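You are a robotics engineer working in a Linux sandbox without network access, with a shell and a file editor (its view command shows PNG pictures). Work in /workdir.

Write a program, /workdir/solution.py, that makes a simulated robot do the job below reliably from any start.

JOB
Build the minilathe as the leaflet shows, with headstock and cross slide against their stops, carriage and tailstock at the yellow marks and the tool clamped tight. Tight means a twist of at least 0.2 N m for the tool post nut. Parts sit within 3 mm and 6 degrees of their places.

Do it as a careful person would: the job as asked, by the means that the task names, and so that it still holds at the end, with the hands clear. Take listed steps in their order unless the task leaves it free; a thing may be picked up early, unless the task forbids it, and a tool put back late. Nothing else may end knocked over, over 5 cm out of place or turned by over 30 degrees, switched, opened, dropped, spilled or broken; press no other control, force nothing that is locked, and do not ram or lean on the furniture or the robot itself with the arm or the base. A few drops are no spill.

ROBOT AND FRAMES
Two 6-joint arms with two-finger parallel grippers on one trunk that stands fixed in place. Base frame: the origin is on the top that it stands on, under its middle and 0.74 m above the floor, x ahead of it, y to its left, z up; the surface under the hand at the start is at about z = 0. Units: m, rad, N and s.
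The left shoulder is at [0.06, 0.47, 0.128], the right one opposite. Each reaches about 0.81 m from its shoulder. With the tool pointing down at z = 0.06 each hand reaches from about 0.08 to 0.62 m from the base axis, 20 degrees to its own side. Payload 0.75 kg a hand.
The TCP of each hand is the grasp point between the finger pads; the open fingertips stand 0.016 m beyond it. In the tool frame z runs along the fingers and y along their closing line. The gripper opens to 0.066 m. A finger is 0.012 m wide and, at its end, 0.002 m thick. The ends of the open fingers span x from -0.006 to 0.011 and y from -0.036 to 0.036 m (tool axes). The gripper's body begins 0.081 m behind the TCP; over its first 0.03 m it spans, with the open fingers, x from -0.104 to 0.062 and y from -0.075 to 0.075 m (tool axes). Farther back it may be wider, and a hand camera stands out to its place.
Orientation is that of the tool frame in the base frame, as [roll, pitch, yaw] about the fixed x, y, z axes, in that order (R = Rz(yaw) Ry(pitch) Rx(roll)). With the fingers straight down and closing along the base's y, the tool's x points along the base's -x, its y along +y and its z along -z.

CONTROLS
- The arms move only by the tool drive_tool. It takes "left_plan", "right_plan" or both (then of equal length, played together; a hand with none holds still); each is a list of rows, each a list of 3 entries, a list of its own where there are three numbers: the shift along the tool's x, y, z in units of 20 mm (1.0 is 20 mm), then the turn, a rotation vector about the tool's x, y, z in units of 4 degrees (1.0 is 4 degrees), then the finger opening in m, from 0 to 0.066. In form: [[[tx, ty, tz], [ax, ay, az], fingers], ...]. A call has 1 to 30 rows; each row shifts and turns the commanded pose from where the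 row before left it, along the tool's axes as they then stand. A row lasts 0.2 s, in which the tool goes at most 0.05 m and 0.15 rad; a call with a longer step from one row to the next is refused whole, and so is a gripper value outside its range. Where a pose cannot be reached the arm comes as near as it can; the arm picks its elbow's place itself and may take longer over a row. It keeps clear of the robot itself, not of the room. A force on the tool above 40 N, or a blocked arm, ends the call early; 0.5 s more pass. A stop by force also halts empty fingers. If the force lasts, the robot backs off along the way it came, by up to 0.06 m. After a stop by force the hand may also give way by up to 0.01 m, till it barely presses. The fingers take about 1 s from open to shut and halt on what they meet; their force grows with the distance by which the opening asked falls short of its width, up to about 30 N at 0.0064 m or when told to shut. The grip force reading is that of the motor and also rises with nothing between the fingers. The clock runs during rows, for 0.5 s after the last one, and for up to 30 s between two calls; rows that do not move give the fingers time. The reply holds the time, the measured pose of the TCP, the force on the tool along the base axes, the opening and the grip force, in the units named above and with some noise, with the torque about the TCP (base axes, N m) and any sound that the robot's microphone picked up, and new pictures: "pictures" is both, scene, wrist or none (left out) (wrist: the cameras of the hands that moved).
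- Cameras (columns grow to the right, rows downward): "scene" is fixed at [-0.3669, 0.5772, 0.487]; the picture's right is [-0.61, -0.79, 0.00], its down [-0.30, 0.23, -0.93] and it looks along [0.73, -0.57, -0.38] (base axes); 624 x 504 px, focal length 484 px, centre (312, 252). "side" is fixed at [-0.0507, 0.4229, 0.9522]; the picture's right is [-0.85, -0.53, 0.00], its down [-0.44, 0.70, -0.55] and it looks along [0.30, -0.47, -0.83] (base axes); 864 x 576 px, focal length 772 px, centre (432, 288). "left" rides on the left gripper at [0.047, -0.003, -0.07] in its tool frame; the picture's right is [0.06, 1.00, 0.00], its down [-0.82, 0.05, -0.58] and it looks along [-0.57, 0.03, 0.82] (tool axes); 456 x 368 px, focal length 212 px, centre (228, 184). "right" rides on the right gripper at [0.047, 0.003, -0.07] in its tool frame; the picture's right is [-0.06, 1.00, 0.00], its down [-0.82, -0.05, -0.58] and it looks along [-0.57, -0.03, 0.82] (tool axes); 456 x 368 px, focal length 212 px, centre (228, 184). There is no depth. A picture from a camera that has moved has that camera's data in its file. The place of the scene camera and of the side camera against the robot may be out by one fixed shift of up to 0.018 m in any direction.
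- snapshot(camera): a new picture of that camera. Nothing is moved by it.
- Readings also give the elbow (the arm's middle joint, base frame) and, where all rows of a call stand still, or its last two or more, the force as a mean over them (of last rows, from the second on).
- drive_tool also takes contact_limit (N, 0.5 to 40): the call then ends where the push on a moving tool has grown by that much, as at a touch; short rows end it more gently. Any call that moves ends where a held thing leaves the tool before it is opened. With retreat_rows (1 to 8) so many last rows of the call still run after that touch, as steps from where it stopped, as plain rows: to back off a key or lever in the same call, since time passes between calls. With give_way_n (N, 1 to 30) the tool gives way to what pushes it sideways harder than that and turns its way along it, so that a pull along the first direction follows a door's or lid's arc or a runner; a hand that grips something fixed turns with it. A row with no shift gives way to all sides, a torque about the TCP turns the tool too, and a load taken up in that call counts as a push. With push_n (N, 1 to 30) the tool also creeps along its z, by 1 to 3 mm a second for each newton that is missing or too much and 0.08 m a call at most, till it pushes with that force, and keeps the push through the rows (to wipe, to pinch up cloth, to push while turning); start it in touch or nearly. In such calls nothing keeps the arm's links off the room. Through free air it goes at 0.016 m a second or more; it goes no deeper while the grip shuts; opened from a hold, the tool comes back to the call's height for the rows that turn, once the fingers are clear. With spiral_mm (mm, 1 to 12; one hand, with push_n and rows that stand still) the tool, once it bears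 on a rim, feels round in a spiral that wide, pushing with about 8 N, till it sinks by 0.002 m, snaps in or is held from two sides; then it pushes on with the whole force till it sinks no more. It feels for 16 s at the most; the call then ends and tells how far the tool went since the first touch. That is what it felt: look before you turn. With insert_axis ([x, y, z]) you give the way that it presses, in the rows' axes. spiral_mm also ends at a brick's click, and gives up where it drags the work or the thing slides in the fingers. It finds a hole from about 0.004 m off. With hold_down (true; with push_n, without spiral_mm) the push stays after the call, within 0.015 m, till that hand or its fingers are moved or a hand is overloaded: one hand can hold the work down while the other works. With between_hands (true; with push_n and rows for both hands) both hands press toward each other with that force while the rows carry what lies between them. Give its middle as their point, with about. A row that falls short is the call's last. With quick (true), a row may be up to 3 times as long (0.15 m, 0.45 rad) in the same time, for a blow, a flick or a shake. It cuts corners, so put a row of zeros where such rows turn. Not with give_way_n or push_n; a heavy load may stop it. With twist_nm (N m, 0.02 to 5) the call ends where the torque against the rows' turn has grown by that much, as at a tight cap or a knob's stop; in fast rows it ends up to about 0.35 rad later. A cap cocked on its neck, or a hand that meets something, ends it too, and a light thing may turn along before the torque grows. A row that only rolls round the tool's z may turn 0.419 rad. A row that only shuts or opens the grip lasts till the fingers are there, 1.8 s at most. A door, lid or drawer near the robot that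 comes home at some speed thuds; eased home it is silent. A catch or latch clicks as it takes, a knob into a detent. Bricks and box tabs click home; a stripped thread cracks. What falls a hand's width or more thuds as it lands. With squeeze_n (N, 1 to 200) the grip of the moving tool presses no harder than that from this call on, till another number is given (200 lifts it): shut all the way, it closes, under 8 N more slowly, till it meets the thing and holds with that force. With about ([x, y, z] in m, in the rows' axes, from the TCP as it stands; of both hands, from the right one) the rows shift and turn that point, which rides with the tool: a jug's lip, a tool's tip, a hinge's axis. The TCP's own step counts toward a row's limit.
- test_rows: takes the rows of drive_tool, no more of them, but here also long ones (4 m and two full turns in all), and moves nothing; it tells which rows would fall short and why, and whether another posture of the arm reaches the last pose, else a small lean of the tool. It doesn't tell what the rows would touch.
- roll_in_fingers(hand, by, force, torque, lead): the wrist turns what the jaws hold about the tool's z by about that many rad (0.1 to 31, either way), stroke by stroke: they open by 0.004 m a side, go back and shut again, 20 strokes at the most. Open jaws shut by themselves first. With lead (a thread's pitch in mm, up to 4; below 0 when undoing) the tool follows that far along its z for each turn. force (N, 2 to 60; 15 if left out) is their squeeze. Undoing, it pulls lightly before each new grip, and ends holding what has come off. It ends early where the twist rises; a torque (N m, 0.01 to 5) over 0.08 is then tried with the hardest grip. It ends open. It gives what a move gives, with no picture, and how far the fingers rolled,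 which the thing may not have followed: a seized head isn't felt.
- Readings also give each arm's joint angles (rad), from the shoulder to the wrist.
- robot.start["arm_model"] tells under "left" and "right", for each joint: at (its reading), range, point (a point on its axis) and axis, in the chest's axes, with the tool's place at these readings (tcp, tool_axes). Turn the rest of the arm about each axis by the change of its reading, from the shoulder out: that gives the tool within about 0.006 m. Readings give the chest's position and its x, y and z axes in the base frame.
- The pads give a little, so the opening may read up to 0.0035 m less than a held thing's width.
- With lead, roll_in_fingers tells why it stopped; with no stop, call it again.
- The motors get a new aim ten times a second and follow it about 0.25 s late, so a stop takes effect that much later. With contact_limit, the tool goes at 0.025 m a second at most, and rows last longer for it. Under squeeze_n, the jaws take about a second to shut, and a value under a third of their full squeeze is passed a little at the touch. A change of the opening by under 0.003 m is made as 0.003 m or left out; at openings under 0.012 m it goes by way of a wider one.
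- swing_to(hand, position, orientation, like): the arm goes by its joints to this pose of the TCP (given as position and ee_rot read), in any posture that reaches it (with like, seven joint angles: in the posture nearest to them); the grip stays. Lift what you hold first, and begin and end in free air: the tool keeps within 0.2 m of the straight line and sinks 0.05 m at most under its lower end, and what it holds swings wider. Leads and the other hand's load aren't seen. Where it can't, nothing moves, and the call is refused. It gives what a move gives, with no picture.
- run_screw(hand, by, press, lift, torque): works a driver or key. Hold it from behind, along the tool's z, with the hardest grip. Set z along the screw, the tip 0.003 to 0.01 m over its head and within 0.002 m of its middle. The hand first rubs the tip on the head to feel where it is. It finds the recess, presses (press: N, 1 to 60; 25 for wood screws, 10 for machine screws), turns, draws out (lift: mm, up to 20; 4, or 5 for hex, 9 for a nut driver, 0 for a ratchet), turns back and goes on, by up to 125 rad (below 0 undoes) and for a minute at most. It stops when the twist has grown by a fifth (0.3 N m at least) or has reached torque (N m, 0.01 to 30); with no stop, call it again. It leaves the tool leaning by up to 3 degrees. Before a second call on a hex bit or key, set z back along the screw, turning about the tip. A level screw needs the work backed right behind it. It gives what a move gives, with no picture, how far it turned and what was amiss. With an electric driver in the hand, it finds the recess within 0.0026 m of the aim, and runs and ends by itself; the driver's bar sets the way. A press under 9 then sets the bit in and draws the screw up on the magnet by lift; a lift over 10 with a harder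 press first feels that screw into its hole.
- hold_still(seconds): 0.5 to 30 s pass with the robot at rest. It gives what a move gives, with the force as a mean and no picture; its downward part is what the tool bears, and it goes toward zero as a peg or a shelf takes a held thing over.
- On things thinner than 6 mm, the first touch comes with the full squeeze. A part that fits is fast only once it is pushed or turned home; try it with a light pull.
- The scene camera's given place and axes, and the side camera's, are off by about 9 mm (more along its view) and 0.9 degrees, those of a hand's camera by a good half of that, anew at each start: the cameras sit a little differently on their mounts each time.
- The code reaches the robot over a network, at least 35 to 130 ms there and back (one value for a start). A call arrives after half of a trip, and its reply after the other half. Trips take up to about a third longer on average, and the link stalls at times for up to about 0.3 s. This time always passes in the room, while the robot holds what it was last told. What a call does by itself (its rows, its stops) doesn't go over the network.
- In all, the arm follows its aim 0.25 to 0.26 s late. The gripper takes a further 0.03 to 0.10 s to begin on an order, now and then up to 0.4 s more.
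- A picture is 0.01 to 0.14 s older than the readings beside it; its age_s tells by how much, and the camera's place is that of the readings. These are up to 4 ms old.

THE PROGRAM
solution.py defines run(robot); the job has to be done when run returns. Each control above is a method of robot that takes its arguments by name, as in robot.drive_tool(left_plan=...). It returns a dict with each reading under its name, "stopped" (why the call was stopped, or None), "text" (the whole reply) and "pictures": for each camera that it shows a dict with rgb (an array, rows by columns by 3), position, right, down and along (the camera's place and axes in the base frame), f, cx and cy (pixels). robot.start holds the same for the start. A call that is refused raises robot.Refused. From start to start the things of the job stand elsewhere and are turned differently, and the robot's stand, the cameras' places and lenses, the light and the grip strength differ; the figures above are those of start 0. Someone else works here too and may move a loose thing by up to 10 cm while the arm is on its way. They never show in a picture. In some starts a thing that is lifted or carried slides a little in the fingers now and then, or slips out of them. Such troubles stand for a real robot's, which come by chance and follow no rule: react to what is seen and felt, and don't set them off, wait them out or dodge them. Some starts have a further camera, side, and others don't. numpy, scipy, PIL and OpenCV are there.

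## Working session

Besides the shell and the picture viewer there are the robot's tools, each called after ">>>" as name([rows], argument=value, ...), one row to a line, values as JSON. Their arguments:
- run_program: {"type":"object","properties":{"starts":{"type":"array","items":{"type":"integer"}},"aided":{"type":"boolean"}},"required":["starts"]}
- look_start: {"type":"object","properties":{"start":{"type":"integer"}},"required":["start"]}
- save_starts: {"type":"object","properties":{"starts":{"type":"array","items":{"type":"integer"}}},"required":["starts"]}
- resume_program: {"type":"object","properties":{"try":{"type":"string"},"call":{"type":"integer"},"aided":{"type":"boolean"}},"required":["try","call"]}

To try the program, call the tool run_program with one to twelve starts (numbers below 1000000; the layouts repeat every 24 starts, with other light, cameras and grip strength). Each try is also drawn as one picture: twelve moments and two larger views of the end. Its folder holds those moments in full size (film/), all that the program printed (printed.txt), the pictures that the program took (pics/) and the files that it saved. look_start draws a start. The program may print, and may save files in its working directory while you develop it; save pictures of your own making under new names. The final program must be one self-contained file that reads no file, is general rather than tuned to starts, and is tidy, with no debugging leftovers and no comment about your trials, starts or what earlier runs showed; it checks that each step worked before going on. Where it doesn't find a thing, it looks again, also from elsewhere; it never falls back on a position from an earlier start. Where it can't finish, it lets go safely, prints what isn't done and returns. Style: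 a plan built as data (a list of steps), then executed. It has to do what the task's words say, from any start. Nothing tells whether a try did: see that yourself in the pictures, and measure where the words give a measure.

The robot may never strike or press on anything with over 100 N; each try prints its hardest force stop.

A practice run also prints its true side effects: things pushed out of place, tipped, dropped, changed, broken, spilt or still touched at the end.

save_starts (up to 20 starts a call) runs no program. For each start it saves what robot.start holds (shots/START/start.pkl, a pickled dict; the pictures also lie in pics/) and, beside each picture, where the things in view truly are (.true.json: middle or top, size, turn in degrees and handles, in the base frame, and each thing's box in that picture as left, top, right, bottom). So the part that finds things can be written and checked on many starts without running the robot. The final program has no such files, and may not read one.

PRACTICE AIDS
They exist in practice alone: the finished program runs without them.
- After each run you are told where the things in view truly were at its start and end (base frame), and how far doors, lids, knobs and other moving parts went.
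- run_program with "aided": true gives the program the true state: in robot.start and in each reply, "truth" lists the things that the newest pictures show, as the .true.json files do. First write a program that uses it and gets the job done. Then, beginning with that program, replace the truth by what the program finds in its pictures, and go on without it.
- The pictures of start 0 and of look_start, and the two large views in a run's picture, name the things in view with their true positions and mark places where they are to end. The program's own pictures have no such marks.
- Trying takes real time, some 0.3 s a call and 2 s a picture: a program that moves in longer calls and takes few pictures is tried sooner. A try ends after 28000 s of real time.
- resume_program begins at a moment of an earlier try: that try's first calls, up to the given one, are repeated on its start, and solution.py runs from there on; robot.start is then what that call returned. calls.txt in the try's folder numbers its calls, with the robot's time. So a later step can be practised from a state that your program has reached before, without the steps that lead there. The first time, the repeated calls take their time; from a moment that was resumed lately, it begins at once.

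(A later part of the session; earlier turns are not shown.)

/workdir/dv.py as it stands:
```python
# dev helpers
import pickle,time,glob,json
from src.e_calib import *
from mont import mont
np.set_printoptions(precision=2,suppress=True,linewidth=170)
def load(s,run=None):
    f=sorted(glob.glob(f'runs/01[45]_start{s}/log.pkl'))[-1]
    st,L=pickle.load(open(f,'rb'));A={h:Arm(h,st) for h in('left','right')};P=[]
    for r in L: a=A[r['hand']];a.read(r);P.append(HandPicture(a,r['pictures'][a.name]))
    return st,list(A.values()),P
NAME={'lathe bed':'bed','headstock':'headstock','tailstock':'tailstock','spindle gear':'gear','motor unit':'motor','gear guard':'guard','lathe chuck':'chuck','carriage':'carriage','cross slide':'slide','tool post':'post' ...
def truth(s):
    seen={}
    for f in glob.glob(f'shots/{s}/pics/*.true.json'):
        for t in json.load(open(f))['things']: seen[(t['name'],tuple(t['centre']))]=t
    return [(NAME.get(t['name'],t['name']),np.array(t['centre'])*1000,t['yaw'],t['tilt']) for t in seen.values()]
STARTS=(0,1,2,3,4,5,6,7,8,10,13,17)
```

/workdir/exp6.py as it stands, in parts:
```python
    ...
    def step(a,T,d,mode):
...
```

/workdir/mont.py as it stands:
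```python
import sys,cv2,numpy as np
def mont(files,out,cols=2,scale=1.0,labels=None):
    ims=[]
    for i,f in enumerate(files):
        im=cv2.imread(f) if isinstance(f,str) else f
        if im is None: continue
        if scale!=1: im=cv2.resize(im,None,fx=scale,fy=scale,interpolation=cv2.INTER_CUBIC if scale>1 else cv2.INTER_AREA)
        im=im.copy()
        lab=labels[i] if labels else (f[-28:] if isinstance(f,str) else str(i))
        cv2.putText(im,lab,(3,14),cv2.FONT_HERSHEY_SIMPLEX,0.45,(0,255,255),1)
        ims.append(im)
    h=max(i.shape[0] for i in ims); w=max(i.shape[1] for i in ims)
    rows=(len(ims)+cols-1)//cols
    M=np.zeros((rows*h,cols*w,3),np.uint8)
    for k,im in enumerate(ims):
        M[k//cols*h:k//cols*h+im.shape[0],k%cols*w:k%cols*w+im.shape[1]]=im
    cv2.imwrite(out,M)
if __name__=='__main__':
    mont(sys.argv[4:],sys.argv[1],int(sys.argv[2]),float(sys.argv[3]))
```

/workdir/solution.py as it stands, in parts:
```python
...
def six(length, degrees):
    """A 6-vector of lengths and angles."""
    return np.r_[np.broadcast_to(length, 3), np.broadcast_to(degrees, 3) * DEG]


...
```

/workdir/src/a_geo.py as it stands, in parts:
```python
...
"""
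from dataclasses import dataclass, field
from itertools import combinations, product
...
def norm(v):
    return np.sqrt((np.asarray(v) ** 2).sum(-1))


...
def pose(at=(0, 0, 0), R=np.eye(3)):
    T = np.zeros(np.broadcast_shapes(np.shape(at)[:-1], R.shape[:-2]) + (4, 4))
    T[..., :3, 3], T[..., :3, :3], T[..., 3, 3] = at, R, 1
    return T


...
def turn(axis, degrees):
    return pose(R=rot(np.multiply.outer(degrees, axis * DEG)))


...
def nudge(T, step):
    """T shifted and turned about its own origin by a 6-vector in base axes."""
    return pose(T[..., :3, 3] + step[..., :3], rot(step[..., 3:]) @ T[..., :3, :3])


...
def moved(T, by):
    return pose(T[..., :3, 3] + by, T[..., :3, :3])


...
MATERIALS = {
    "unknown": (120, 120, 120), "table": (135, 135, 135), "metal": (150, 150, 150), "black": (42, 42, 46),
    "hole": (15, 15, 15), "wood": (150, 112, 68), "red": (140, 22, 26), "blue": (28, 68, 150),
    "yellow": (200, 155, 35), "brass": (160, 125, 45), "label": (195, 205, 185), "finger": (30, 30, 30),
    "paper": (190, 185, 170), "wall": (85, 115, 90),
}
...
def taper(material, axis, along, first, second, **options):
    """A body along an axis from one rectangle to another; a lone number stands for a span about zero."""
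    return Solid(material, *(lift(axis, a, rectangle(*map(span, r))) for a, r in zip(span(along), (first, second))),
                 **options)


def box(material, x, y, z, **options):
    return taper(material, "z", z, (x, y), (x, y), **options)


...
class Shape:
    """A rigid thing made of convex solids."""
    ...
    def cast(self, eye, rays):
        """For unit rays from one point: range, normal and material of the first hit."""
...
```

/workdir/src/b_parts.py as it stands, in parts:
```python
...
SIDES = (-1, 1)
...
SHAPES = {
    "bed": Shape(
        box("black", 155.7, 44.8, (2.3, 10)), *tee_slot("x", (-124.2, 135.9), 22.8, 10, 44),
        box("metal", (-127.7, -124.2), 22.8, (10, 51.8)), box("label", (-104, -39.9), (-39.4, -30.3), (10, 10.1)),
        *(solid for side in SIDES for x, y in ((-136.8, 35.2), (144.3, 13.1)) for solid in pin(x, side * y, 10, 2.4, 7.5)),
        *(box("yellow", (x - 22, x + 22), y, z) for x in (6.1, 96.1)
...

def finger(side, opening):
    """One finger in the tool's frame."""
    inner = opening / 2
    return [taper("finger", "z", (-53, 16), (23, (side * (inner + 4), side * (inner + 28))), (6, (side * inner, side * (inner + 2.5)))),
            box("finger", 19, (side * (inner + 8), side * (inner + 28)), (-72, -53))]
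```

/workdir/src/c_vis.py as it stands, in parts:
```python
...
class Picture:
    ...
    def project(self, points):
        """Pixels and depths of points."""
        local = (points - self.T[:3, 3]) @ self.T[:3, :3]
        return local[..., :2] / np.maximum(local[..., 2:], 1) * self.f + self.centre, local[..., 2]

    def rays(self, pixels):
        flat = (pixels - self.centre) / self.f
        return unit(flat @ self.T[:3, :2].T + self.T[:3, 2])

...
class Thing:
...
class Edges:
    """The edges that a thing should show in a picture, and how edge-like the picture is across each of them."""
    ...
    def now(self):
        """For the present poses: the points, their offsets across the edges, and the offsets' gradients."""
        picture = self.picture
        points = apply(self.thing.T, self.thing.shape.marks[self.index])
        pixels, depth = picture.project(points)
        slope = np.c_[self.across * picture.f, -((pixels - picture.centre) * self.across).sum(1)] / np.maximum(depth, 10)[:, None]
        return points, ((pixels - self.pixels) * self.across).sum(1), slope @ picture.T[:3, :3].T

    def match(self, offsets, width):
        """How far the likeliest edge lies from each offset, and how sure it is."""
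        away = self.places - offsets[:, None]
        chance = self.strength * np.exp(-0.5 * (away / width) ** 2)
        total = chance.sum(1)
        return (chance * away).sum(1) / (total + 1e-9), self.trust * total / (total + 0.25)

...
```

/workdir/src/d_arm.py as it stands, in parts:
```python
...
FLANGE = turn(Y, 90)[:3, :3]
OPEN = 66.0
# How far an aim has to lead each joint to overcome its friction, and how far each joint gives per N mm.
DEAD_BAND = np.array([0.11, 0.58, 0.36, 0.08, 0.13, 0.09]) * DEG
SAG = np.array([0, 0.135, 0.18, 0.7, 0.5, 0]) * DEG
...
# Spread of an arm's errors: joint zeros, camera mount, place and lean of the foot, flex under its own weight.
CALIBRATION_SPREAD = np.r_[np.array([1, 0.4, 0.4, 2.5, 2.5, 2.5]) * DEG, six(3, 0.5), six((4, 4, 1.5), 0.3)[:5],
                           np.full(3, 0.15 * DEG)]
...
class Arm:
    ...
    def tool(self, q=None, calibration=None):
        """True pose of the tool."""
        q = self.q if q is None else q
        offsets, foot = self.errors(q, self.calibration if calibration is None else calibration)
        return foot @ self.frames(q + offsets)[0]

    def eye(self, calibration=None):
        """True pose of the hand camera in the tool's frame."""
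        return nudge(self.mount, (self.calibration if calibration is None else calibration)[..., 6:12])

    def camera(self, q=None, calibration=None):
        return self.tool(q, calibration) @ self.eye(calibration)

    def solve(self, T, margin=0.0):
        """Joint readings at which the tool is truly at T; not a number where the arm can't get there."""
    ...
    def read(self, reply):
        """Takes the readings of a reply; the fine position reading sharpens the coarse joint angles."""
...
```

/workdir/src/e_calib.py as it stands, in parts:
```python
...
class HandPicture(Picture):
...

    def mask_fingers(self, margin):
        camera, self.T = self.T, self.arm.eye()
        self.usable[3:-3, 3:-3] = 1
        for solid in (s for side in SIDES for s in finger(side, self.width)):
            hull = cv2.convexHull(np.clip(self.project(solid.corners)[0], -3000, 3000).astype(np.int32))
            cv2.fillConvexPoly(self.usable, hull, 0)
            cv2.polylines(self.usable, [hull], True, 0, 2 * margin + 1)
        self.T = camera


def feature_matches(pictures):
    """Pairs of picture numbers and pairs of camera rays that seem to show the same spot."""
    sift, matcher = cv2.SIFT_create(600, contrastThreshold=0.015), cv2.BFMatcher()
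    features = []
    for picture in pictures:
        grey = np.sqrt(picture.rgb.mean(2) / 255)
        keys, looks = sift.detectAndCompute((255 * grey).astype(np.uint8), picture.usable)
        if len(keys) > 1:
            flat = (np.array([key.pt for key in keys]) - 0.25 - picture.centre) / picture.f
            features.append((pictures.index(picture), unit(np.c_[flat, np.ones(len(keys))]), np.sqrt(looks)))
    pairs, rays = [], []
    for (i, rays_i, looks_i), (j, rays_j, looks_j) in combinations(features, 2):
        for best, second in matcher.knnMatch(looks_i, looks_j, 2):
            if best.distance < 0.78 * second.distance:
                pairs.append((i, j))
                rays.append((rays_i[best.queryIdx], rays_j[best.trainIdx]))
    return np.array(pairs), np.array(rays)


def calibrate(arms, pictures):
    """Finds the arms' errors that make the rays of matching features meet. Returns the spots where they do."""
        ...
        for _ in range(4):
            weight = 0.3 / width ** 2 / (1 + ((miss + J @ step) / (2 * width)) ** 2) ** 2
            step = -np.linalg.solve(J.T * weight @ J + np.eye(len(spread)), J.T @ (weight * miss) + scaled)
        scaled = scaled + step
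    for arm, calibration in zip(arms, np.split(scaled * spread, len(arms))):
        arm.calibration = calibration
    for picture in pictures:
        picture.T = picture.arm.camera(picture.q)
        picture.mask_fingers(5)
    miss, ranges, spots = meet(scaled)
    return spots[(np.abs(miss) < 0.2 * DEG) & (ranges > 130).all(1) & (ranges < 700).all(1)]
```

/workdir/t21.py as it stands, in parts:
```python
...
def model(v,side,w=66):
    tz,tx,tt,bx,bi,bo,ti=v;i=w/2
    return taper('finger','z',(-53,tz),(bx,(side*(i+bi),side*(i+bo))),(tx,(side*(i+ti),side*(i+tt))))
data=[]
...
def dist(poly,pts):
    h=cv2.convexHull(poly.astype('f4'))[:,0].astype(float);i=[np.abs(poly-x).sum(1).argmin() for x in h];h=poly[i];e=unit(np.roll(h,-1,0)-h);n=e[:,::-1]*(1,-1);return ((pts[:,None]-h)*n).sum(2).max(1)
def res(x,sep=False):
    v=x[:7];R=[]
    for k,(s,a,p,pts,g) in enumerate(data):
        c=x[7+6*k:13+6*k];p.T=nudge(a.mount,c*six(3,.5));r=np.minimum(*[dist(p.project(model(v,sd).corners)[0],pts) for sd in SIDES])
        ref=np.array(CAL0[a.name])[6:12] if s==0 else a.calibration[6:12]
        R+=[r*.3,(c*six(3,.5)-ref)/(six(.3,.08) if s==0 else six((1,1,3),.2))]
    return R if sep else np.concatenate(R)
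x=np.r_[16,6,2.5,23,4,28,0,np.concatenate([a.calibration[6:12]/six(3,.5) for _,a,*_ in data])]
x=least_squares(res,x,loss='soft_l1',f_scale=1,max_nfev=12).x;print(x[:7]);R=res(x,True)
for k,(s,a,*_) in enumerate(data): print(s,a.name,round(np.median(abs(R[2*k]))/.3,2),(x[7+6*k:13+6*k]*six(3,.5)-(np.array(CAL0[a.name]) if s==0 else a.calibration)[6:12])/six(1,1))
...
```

View /workdir/v/a.png

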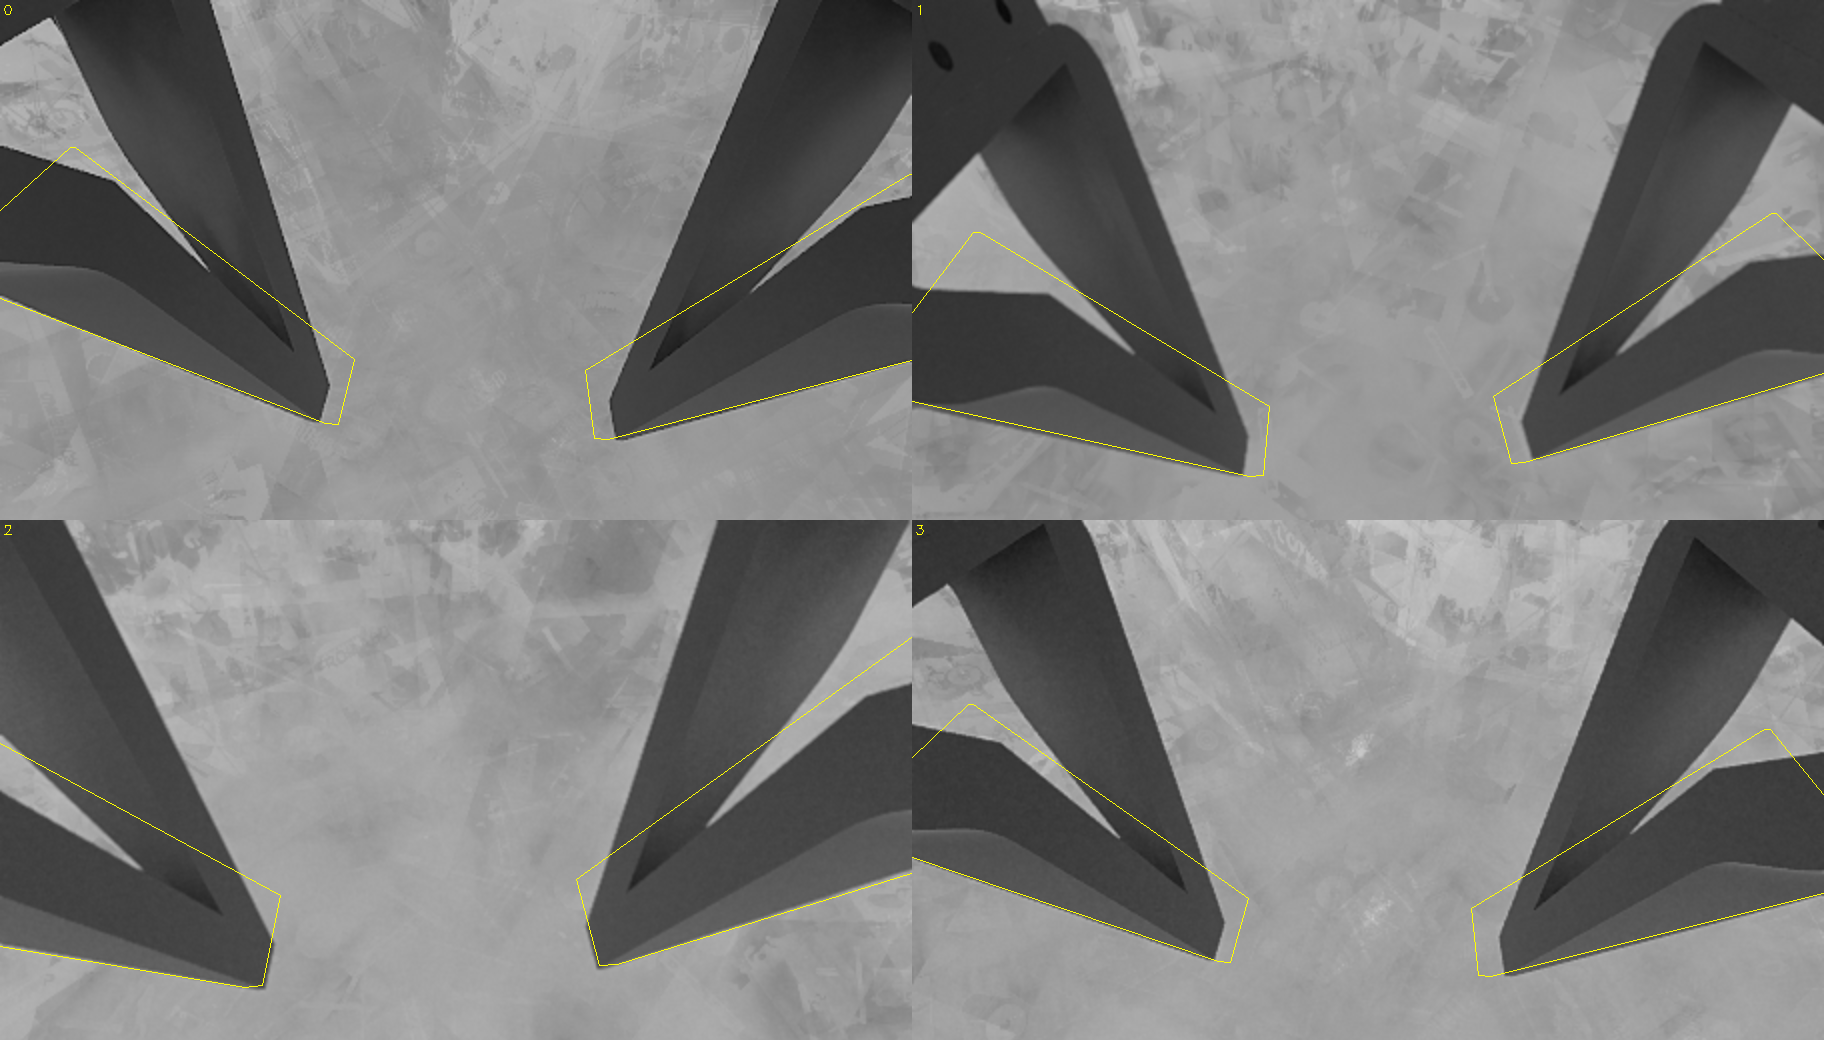

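```bash
cd /workdir && python3 - <<'EOF'
s=open('t21.py').read()
s=s.replace("def res(x,sep=False):","""for k,(s,a,p,pts,g) in enumerate(data):
    p.T=a.eye();r=np.minimum(*[dist(p.project(model([16,6,2.5,23,4,28,0],sd).corners)[0],pts) for sd in SIDES]);data[k]=(s,a,p,pts[(abs(r)<13)&(pts[:,0]>15)&(pts[:,0]<440)],g)
def res(x,sep=False):""").replace("max_nfev=12","max_nfev=25").replace("return R if sep","R.append((v-[16,6,2.5,23,4,28,0])/[2,1,1,5,5,5,.5])\n    return R if sep").replace("(six(.3,.08) if s==0 else six((1,1,3),.2))","(six(.3,.08) if s==0 else six((1,1,3),.2))")
open('t21.py','w').write(s)
EOF
OMP_NUM_THREADS=1 python3 t21.py
```

```text
[22.71  5.45  3.57 22.91  5.02 29.65  2.59]
0 left 0.23 [-0.19 -0.03 -0.22  0.02 -0.01 -0.03]
0 right 0.25 [ 0.04 -0.1   0.03 -0.03  0.    0.12]
1 left 0.23 [ 1.    0.03 -5.66  0.12  0.2  -0.19]
1 right 0.24 [ 1.28 -0.22 -4.95 -0.04 -0.02 -0.18]
2 left 0.25 [-1.47  0.18  6.31 -0.06 -0.16  0.44]
2 right 0.15 [ 0.51 -0.24 -0.76  0.04  0.06 -0.03]
3 left 0.13 [-0.67 -0.56  2.91  0.08 -0.01 -0.13]
3 right 0.14 [-0.57  0.39  2.39  0.01 -0.03 -0.07]
4 left 0.14 [ 1.39  0.1  -5.94 -0.01 -0.02 -0.03]
4 right 0.19 [-1.46 -0.2   5.52  0.04 -0.13  0.18]
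5 left 0.19 [-1.82  0.18  6.91  0.04 -0.06 -0.46]
5 right 0.14 [-0.85  0.03  3.22  0.1   0.05 -0.16]
6 left 0.16 [ 0.3  -0.21 -1.97 -0.    0.02  0.2 ]
6 right 0.13 [-0.46 -0.12  0.95  0.2   0.04 -0.39]
7 left 0.25 [-0.97  0.18  3.62  0.01 -0.09  0.47]
7 right 0.14 [-1.23  0.03  5.6  -0.11 -0.03  0.14]
8 left 0.12 [-0.61  0.12  1.84  0.04 -0.04 -0.11]
8 right 0.14 [ 1.02 -0.16 -2.87 -0.08 -0.05  0.19]
10 left 0.16 [-0.44 -0.42  2.52  0.24 -0.01 -0.13]
10 right 0.16 [ 0.29  0.   -1.13  0.01 -0.01 -0.1 ]
13 left 0.21 [ 1.22  0.14 -3.19 -0.04  0.08  0.21]
13 right 0.22 [ 0.48 -0.09 -1.79 -0.02 -0.04 -0.22]
17 left 0.17 [-0.27 -0.02  1.54 -0.1  -0.08  0.18]
17 right 0.15 [-1.02  0.11  4.06  0.03 -0.08 -0.19]
```

```bash
cd /workdir && sed -i 's|/\[2,1,1,5,5,5,.5\])|/[.02,1,1,5,5,5,.3])|' t21.py && OMP_NUM_THREADS=1 python3 t21.py | head -12; sed -i 's|^x=least_squares.*|&;print([(x[7+6*k:10+6*k]*3).round(1).tolist() for k in range(24)])|' t21.py;  OMP_NUM_THREADS=1 python3 t21.py | sed -n 2p
```

```text
[16.    5.24  3.37 21.16  3.78 27.35  1.41]
0 left 0.27 [-1.62 -0.02 -3.4   0.02 -0.03 -0.03]
0 right 0.26 [-1.37 -0.13 -2.73 -0.02 -0.05  0.13]
1 left 0.23 [-0.43  0.1  -8.84  0.11  0.1  -0.18]
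1 right 0.25 [ 0.06 -0.42 -8.3  -0.03 -0.07 -0.2 ]
2 left 0.27 [-2.57  0.27  2.57 -0.06 -0.21  0.45]
2 right 0.14 [-0.85 -0.26 -4.01  0.04 -0.01 -0.03]
3 left 0.14 [-1.95 -0.53 -0.49  0.08 -0.06 -0.13]
3 right 0.15 [-1.8   0.33 -1.11  0.02 -0.08 -0.07]
4 left 0.14 [ 0.1   0.11 -9.15 -0.01 -0.07 -0.03]
4 right 0.22 [-2.6  -0.12  1.84  0.03 -0.18  0.19]
5 left 0.2 [-3.03  0.15  3.26  0.04 -0.09 -0.47]
[[1.9, 2.2, -2.3], [-0.7, -1.3, -6.0], [7.3, 0.4, -6.6], [-3.0, 3.1, -8.8], [-8.1, 0.2, 4.6], [3.0, -2.0, -6.4], [-1.7, 1.7, -2.1], [-3.9, -0.8, -0.0], [-0.7, 2.2, -13.3], [-6.8, -5.2, 3.2], [-4.8, 3.3, 3.3], [0.6, -3.2, 0.1], [0.0, -1.6, -6.1], [-0.6, -3.9, -0.4], [-5.1, -3.0, -1.1], [-3.3, 1.0, 3.4], [-4.2, 0.8, -1.9], [-3.2, -1.4, -8.7], [-2.2, -3.6, -0.0], [-1.5, 0.7, -5.0], [2.9, -0.9, -6.0], [-3.2, 2.9, -6.4], [-5.9, 2.3, -3.0], [-5.6, -0.5, -0.3]]
```

```bash
cd /workdir && python3 - <<'EOF'
s=open('t21.py').read()
s=s.replace("tz,tx,tt,bx,bi,bo,ti=v;i=w/2","tz,tx,tt,bx,bi,bo,ti,x0,x1,d=v;i=w/2;x0=x0+side*d")
s=s.replace("(bx,(side*(i+bi)","((x1-bx,x1+bx),(side*(i+bi)").replace("(tx,(side*(i+ti)","((x0-tx,x0+tx),(side*(i+ti)")
s=s.replace("[16,6,2.5,23,4,28,0]","[16,6,2.5,23,4,28,0,0,0,0]").replace("[.02,1,1,5,5,5,.3]","[.1,1,.3,5,5,5,.5,5,1,3]").replace("np.r_[16,6,2.5,23,4,28,0,","np.r_[16,6,2.5,23,4,28,0,0,0,0,").replace("x[:7]","x[:10]").replace("7+6*k:13+6*k","10+6*k:16+6*k").replace("7+6*k:10+6*k","10+6*k:13+6*k")
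s=s.replace("print([(x[10+6*k:13+6*k]*3).round(1).tolist() for k in range(24)])","M=x[10:].reshape(-1,6)*np.array([3,3,3,.5,.5,.5]);print(M.mean(0),M.std(0))")
open('t21.py','w').write(s)
EOF
OMP_NUM_THREADS=1 python3 t21.py | head -8
```

```text
[16.    4.86  2.14 23.2   5.45 30.31  0.02  3.46 -0.36 -0.02]
[-0.57 -0.27  0.37  0.09  0.01  0.01] [3.47 2.4  4.36 0.33 0.29 0.26]
0 left 0.22 [-0.11 -0.02 -0.24  0.01 -0.01 -0.03]
0 right 0.23 [ 0.19 -0.14  0.06 -0.02  0.01  0.13]
1 left 0.17 [ 1.04  0.08 -5.4   0.08  0.07 -0.18]
1 right 0.14 [ 1.47 -0.28 -4.9   0.06  0.03 -0.16]
2 left 0.17 [-1.1   0.27  5.78 -0.1  -0.06  0.46]
2 right 0.13 [ 0.61 -0.25 -0.66  0.05  0.02 -0.02]
```

View /workdir/v/a.png

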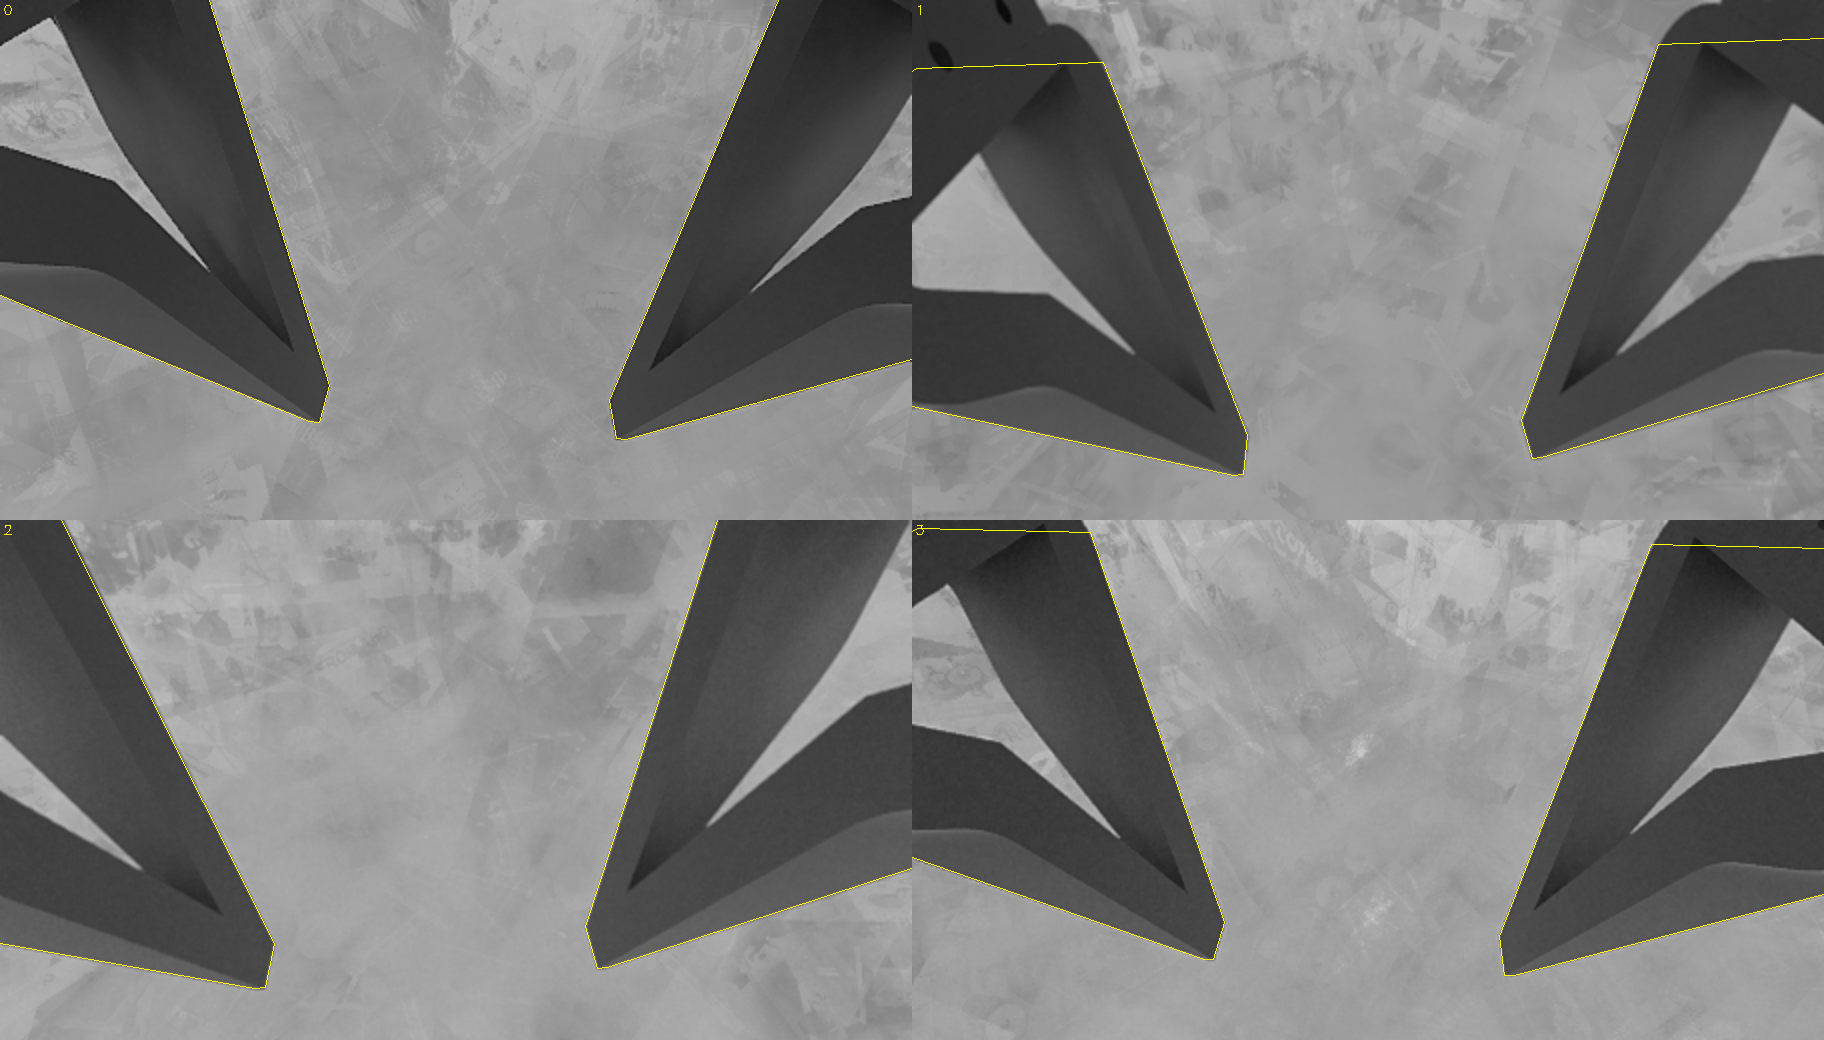

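```bash
cd /workdir && python3 - <<'EOF'
s=open('src/b_parts.py').read()
i=s.index('def finger(')
s=s[:i]+'''def fingers(opening):
    """Both fingers in the tool's frame."""
    def across(side, inner, outer):
        return side * (opening / 2 + inner), side * (opening / 2 + outer)

    return [solid for side in SIDES for solid in (
        taper("finger", "z", (-53, 16), ((-23.6, 22.8), across(side, 5.45, 30.3)), ((-1.4, 8.3), across(side, 0, 2.15))),
        box("finger", (-23.6, 22.8), across(side, 5.45, 30.3), (-68, -53), edges=False))]
'''
open('src/b_parts.py','w').write(s)
s=open('src/d_arm.py').read()
s=s.replace("six(3, 0.5), six((4","six((0.4, 0.3, 0.7), 0.4), six((4").replace("OPEN = 66.0\n","OPEN = 66.0\nFINGERTIP = np.array([3.0, 0, 16])\n")
s=s.replace("""        return nudge(self.mount, (self.calibration if calibration is None else calibration)[..., 6:12])""","""        error = (self.calibration if calibration is None else calibration)[..., 6:12]
        return nudge(pose(FINGERTIP), error) @ pose(-FINGERTIP) @ self.mount""")
open('src/d_arm.py','w').write(s)
s=open('src/e_calib.py').read()
s=s.replace("for solid in (s for side in SIDES for s in finger(side, self.width)):","for solid in fingers(self.width):").replace("def mask_fingers(self, margin):","def mask_fingers(self, margin=3):")
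s=s.replace("def feature_matches(",'''def find_mount(arm, pictures):
    """Places a camera on its hand by the outline of the fingers, which stays dark in all its pictures."""
    view = copy(pictures[-1])
    view.rgb = np.percentile([p.rgb for p in pictures], 75, axis=0).astype(np.float32)
    hand = Thing("hand", Shape(*fingers(view.width)), arm.tool(view.q))
    for width in (10, 10, 7, 5, 3, 2, 1, 1):
        view.T = arm.camera(view.q)
        edges = Edges(view, hand, [hand], 3 * width)
        _, offsets, slopes = edges.now()
        away, weight = edges.match(offsets, width)
        J, weight = -slopes @ hand.T[:3, :3], weight * edges.step.any(1)
        arm.mount = moved(arm.mount, np.linalg.solve(J.T * weight @ J + 0.1 * np.eye(3), J.T @ (weight * away)))


def feature_matches(''')
s=s.replace("""    for picture in pictures:
        picture.mask_fingers(18)
""","""    for arm in arms:
        find_mount(arm, [p for p in pictures if p.arm is arm])
    for picture in pictures:
        picture.mask_fingers()
""").replace("        picture.mask_fingers(5)\n","")
open('src/e_calib.py','w').write(s)
s=open('src/a_geo.py').read()
s=s.replace("from dataclasses","from copy import copy\nfrom dataclasses");open('src/a_geo.py','w').write(s)
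EOF
cat > t22.py <<'EOF'
from dv import *
import collections
names=list(MATERIALS);D=collections.defaultdict(list);S={}
for s in STARTS:
    st,A,P=load(s);m0=[a.mount[:3,3].copy() for a in A];sp=calibrate(A,P);low=sp[abs(sp[:,2]-8)<15];S[s]=(A,sp)
    print(s,len(sp),np.median(low[:,2]).round(1),[a.mount[:3,3]-m for a,m in zip(A,m0)])
    th=[]
    for n,c,yaw,tilt in truth(s):
        if n in('bed','headstock','tailstock','motor','carriage','post','stop','ring') and not tilt:
            T=turn(Z,yaw);T[:3,3]=c-T[:3,:3]@SHAPES[n].centre+(Z*1 if n=='bed' else 0);th.append(Thing(n,SHAPES[n],T))
    g=np.stack(np.meshgrid(np.arange(0,456,2),np.arange(0,368,2)),-1).astype(float)
    for a in A:
        ps=[p for p in P if p.arm is a];px=np.concatenate([p.rgb[p.usable>0][::7] for p in ps]);l=np.log(px+4);ch=l[:,::2]-l[:,1:2];m=np.median(ch,0)
        for k in range(5): k=norm(ch-m)<.06;m=ch[k].mean(0)
        white=np.median(px[k],0);print('   ',white,k.mean().round(2),end='')
        for p in ps[::2]:
            r,_,mat=cast(th,p.T[:3,3],p.rays(g.reshape(-1,2)));hit=p.T[:3,3]+p.rays(g.reshape(-1,2))*r[:,None];mat=mat.reshape(g.shape[:2]).astype('u1')
            ok=(cv2.erode(mat,np.ones((2,2)))==cv2.dilate(mat,np.ones((3,3))))&(p.usable[::2,::2]>0)&((hit[:,0]>50)&(hit[:,0]<520)&(hit[:,1]>-600)&(hit[:,1]<330)).reshape(mat.shape)
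            l=np.log(p.rgb[::2,::2]/white+.04);f=np.dstack([l.mean(2),l[...,0]-l[...,1],l[...,2]-l[...,1]])
            for m in np.unique(mat[ok]): v=f[ok&(mat==m)];D[names[m]].append(v[::max(1,len(v)//400)])
    print()
im=np.zeros((900,1800,3),'u1')
for k,(n,v) in enumerate(D.items()):
    v=np.concatenate(v);print(n,len(v),*np.percentile(v,[10,50,90],axis=0).T);v=v[::max(1,len(v)//4000)];col=[(255,255,255),(0,0,255),(255,255,0),(0,255,0),(255,0,255),(0,255,255),(255,100,0),(0,128,255),(128,128,255),(128,255,128)][k]
    cv2.putText(im,n,(10,20+20*k),0,.6,col,1)
    for x,y,o in((v[:,1]*300+330,450-v[:,2]*300,0),(v[:,2]*300+1400,250-v[:,0]*250,0)): im[np.clip(y,0,899).astype(int),np.clip(x,0,1799).astype(int)]=col
cv2.imwrite('v/a.png',im)
EOF
OMP_NUM_THREADS=1 python3 t22.py
```

```text
0 1148 9.1 [array([3.63, 2.5 , 0.66]), array([ 1.06, -1.94, -3.15])]
    [106. 108.  94.] 0.64    [132. 129. 112.] 0.65
1 1824 13.0 [array([ 8.98,  0.33, -2.97]), array([-2.12,  4.05, -6.11])]
    [ 97. 103.  94.] 0.66    [ 98. 105.  97.] 0.65
2 1052 11.6 [array([-6.97, -0.48,  7.21]), array([ 4.32, -2.86, -3.58])]
    [135. 135. 123.] 0.64    [122. 130. 120.] 0.66
3 1590 10.0 [array([-0.11,  1.47,  1.71]), array([-2.71, -1.27,  2.72])]
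    [115. 113.  98.] 0.64    [151. 156. 139.] 0.7
4 1522 10.2 [array([  0.15,   2.41, -10.84]), array([-5.29, -5.33,  6.74])]
    [ 96. 104. 104.] 0.63    [104. 113. 113.] 0.62
5 1336 10.7 [array([-3.22,  3.86,  6.63]), array([ 2.33, -3.67,  3.59])]
    [107. 113. 105.] 0.65    [110. 110. 100.] 0.68
6 1239 10.9 [array([ 1.28, -1.98, -3.15]), array([ 0.92, -3.57,  2.78])]
    [118. 118. 108.] 0.6    [119. 123. 116.] 0.62
7 1648 13.9 [array([-3.62, -3.91,  2.55]), array([-1.44,  1.18,  7.11])]
    [108. 113. 106.] 0.63    [103. 108. 100.] 0.6
8 1664 13.5 [array([-2.78,  0.71,  1.42]), array([-2.23, -1.4 , -6.06])]
    [ 99. 105. 102.] 0.6    [117. 120. 114.] 0.66
10 992 12.8 [array([-0.7 , -3.54,  2.71]), array([ 0.04,  1.21, -1.92])]
    [107. 114. 107.] 0.62    [111. 119. 111.] 0.62
13 1739 12.9 [array([ 4.01, -1.67, -3.19]), array([-1.71,  4.  , -2.96])]
    [121. 123. 122.] 0.67    [130. 138. 130.] 0.65
17 1615 12.5 [array([-4.24,  1.89,  0.81]), array([-4.17, -0.18,  3.12])]
    [137. 135. 126.] 0.65    [157. 161. 152.] 0.67
table 68227 [-0.57 -0.04  0.2 ] [-0.01  0.01  0.23] [-0.37 -0.01  0.01]
metal 15175 [-0.81 -0.24  0.34] [-0.01  0.02  0.12] [-0.15 -0.01  0.03]
black 67624 [-1.88 -1.07 -0.42] [-0.02  0.03  0.08] [-0.06  0.03  0.08]
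brass 2524 [-1.2  -0.62  0.02] [0.1  0.2  0.35] [-1.1  -0.58 -0.23]
label 5240 [-0.64  0.21  0.48] [-0.06 -0.03  0.04] [-0.12 -0.07  0.02]
hole 205 [-2.66 -1.66  0.09] [-0.04  0.04  0.2 ] [-0.25 -0.05  0.03]
blue 7593 [-1.13 -0.55 -0.01] [-0.62 -0.41 -0.14] [0.36 0.6  0.7 ]
yellow 4020 [-0.87 -0.33 -0.06] [0.17 0.22 0.26] [-1.44 -0.87 -0.4 ]
red 2800 [-1.65 -1.15 -0.54] [0.46 1.39 1.8 ] [-0.14 -0.02  0.05]
```

View /workdir/v/a.png

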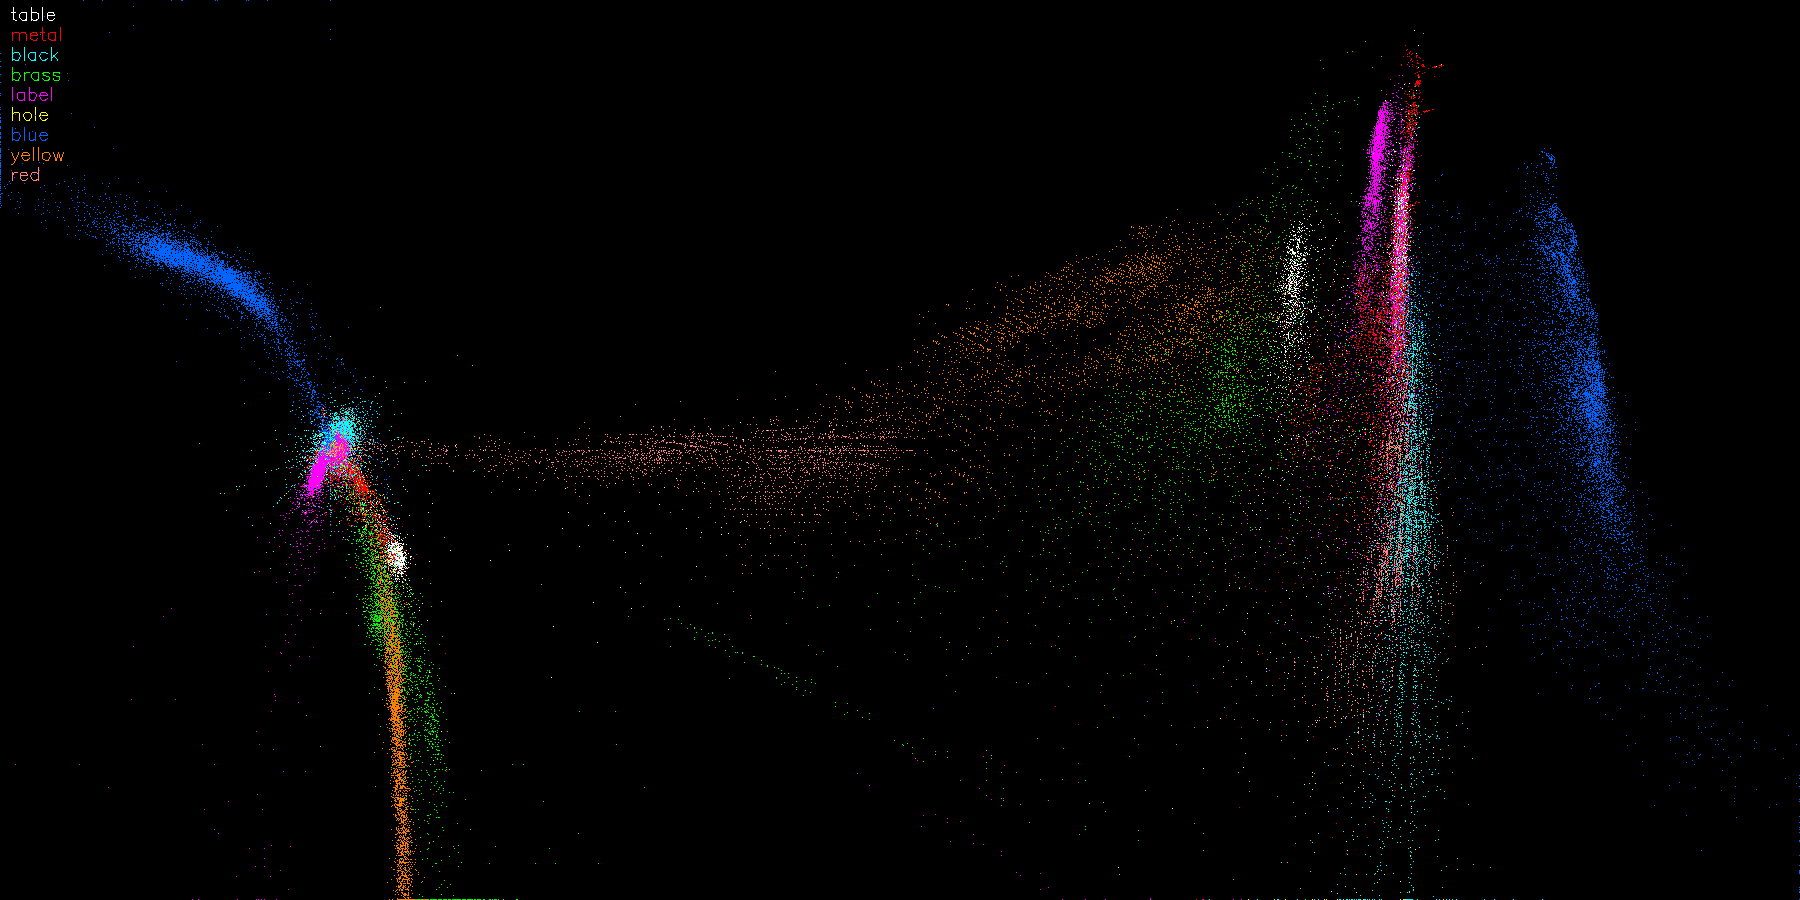

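```bash
cd /workdir
cat > t23.py <<'EOF'
from dv import *
LOOKS={"table":((-0.08,0,0),(0.3,0.17,0.17),0.1),"wood":((-0.3,1.5,-2.0),(0.35,0.13,0.15),.3),"metal":((-0.15,0.25,-0.3),(0.5,0.4,0.5),0.85),"black":((-1.1,0.3,0.3),(0.55,0.35,0.45),0.85),
"brass":((-0.6,1.45,-2.5),(0.5,0.4,0.45),.9),"yellow":((-0.35,1.5,-2.9),(0.35,0.2,0.4),.9),"label":((0.2,-0.3,-0.65),(0.4,0.35,0.4),.9),"blue":((-0.55,-2.1,2.45),(0.45,0.5,0.35),.8),"red":((-1.1,3.3,-0.2),(0.5,0.45,0.7),.7),
"wall":((-0.5,-1.3,-1.2),(0.45,0.3,0.3),.2),"paper":((0.2,0.35,-0.6),(0.35,0.2,0.25),.8)}
COL=np.array([(128,128,128),(60,110,150),(255,255,255),(0,0,0),(0,160,160),(0,255,255),(150,255,150),(255,0,0),(0,0,255),(0,110,0),(200,160,255)],'u1')
out=[]
for s,ks in((2,(4,9,13,20)),(4,(6,10,18,22)),(17,(3,8,14,24))):
    st,A,P=load(s);calibrate(A,P)
    for k in ks:
        p=P[k];ps=[q for q in P if q.arm is p.arm];px=np.concatenate([q.rgb[q.usable>0][::7] for q in ps]);l=np.log(px+4);ch=l[:,::2]-l[:,1:2];m=np.median(ch,0)
        for _ in range(5): kk=norm(ch-m)<.06;m=ch[kk].mean(0)
        white=np.median(px[kk],0).astype('f4')
        l=np.log(cv2.GaussianBlur(p.rgb,(0,0),.6)/white+.04);f=np.dstack([l.mean(2),np.arcsinh((l[...,0]-l[...,1])*10),np.arcsinh((l[...,2]-l[...,1])*10)])
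        g=np.sqrt(sum(cv2.Sobel(l,-1,*d)**2 for d in((1,0),(0,1))).mean(2))/8
        n,lab,stt,_=cv2.connectedComponentsWithStats((g<.022).astype('u1'),connectivity=4);big=stt[:,4]>1500;big[0]=False
        enc=cv2.dilate(big[lab].astype('u1'),np.ones((3,3)))==0
        ll=np.stack([-np.log(sg).sum()-3*np.log1p((((f-mu)/sg)**2).sum(2)/3)+np.where(enc,np.log(e),np.log(1-e)) for mu,sg,e in LOOKS.values()])
        im=COL[ll.argmax(0)];im[p.usable==0]//=3;out+=[p.rgb[::-1,::-1,::-1].astype('u1'),im[::-1,::-1]]
mont(out[:16:2]+out[1:16:2],'v/a.png',4)
EOF
OMP_NUM_THREADS=1 python3 t23.py
```

```text
(no output)
```

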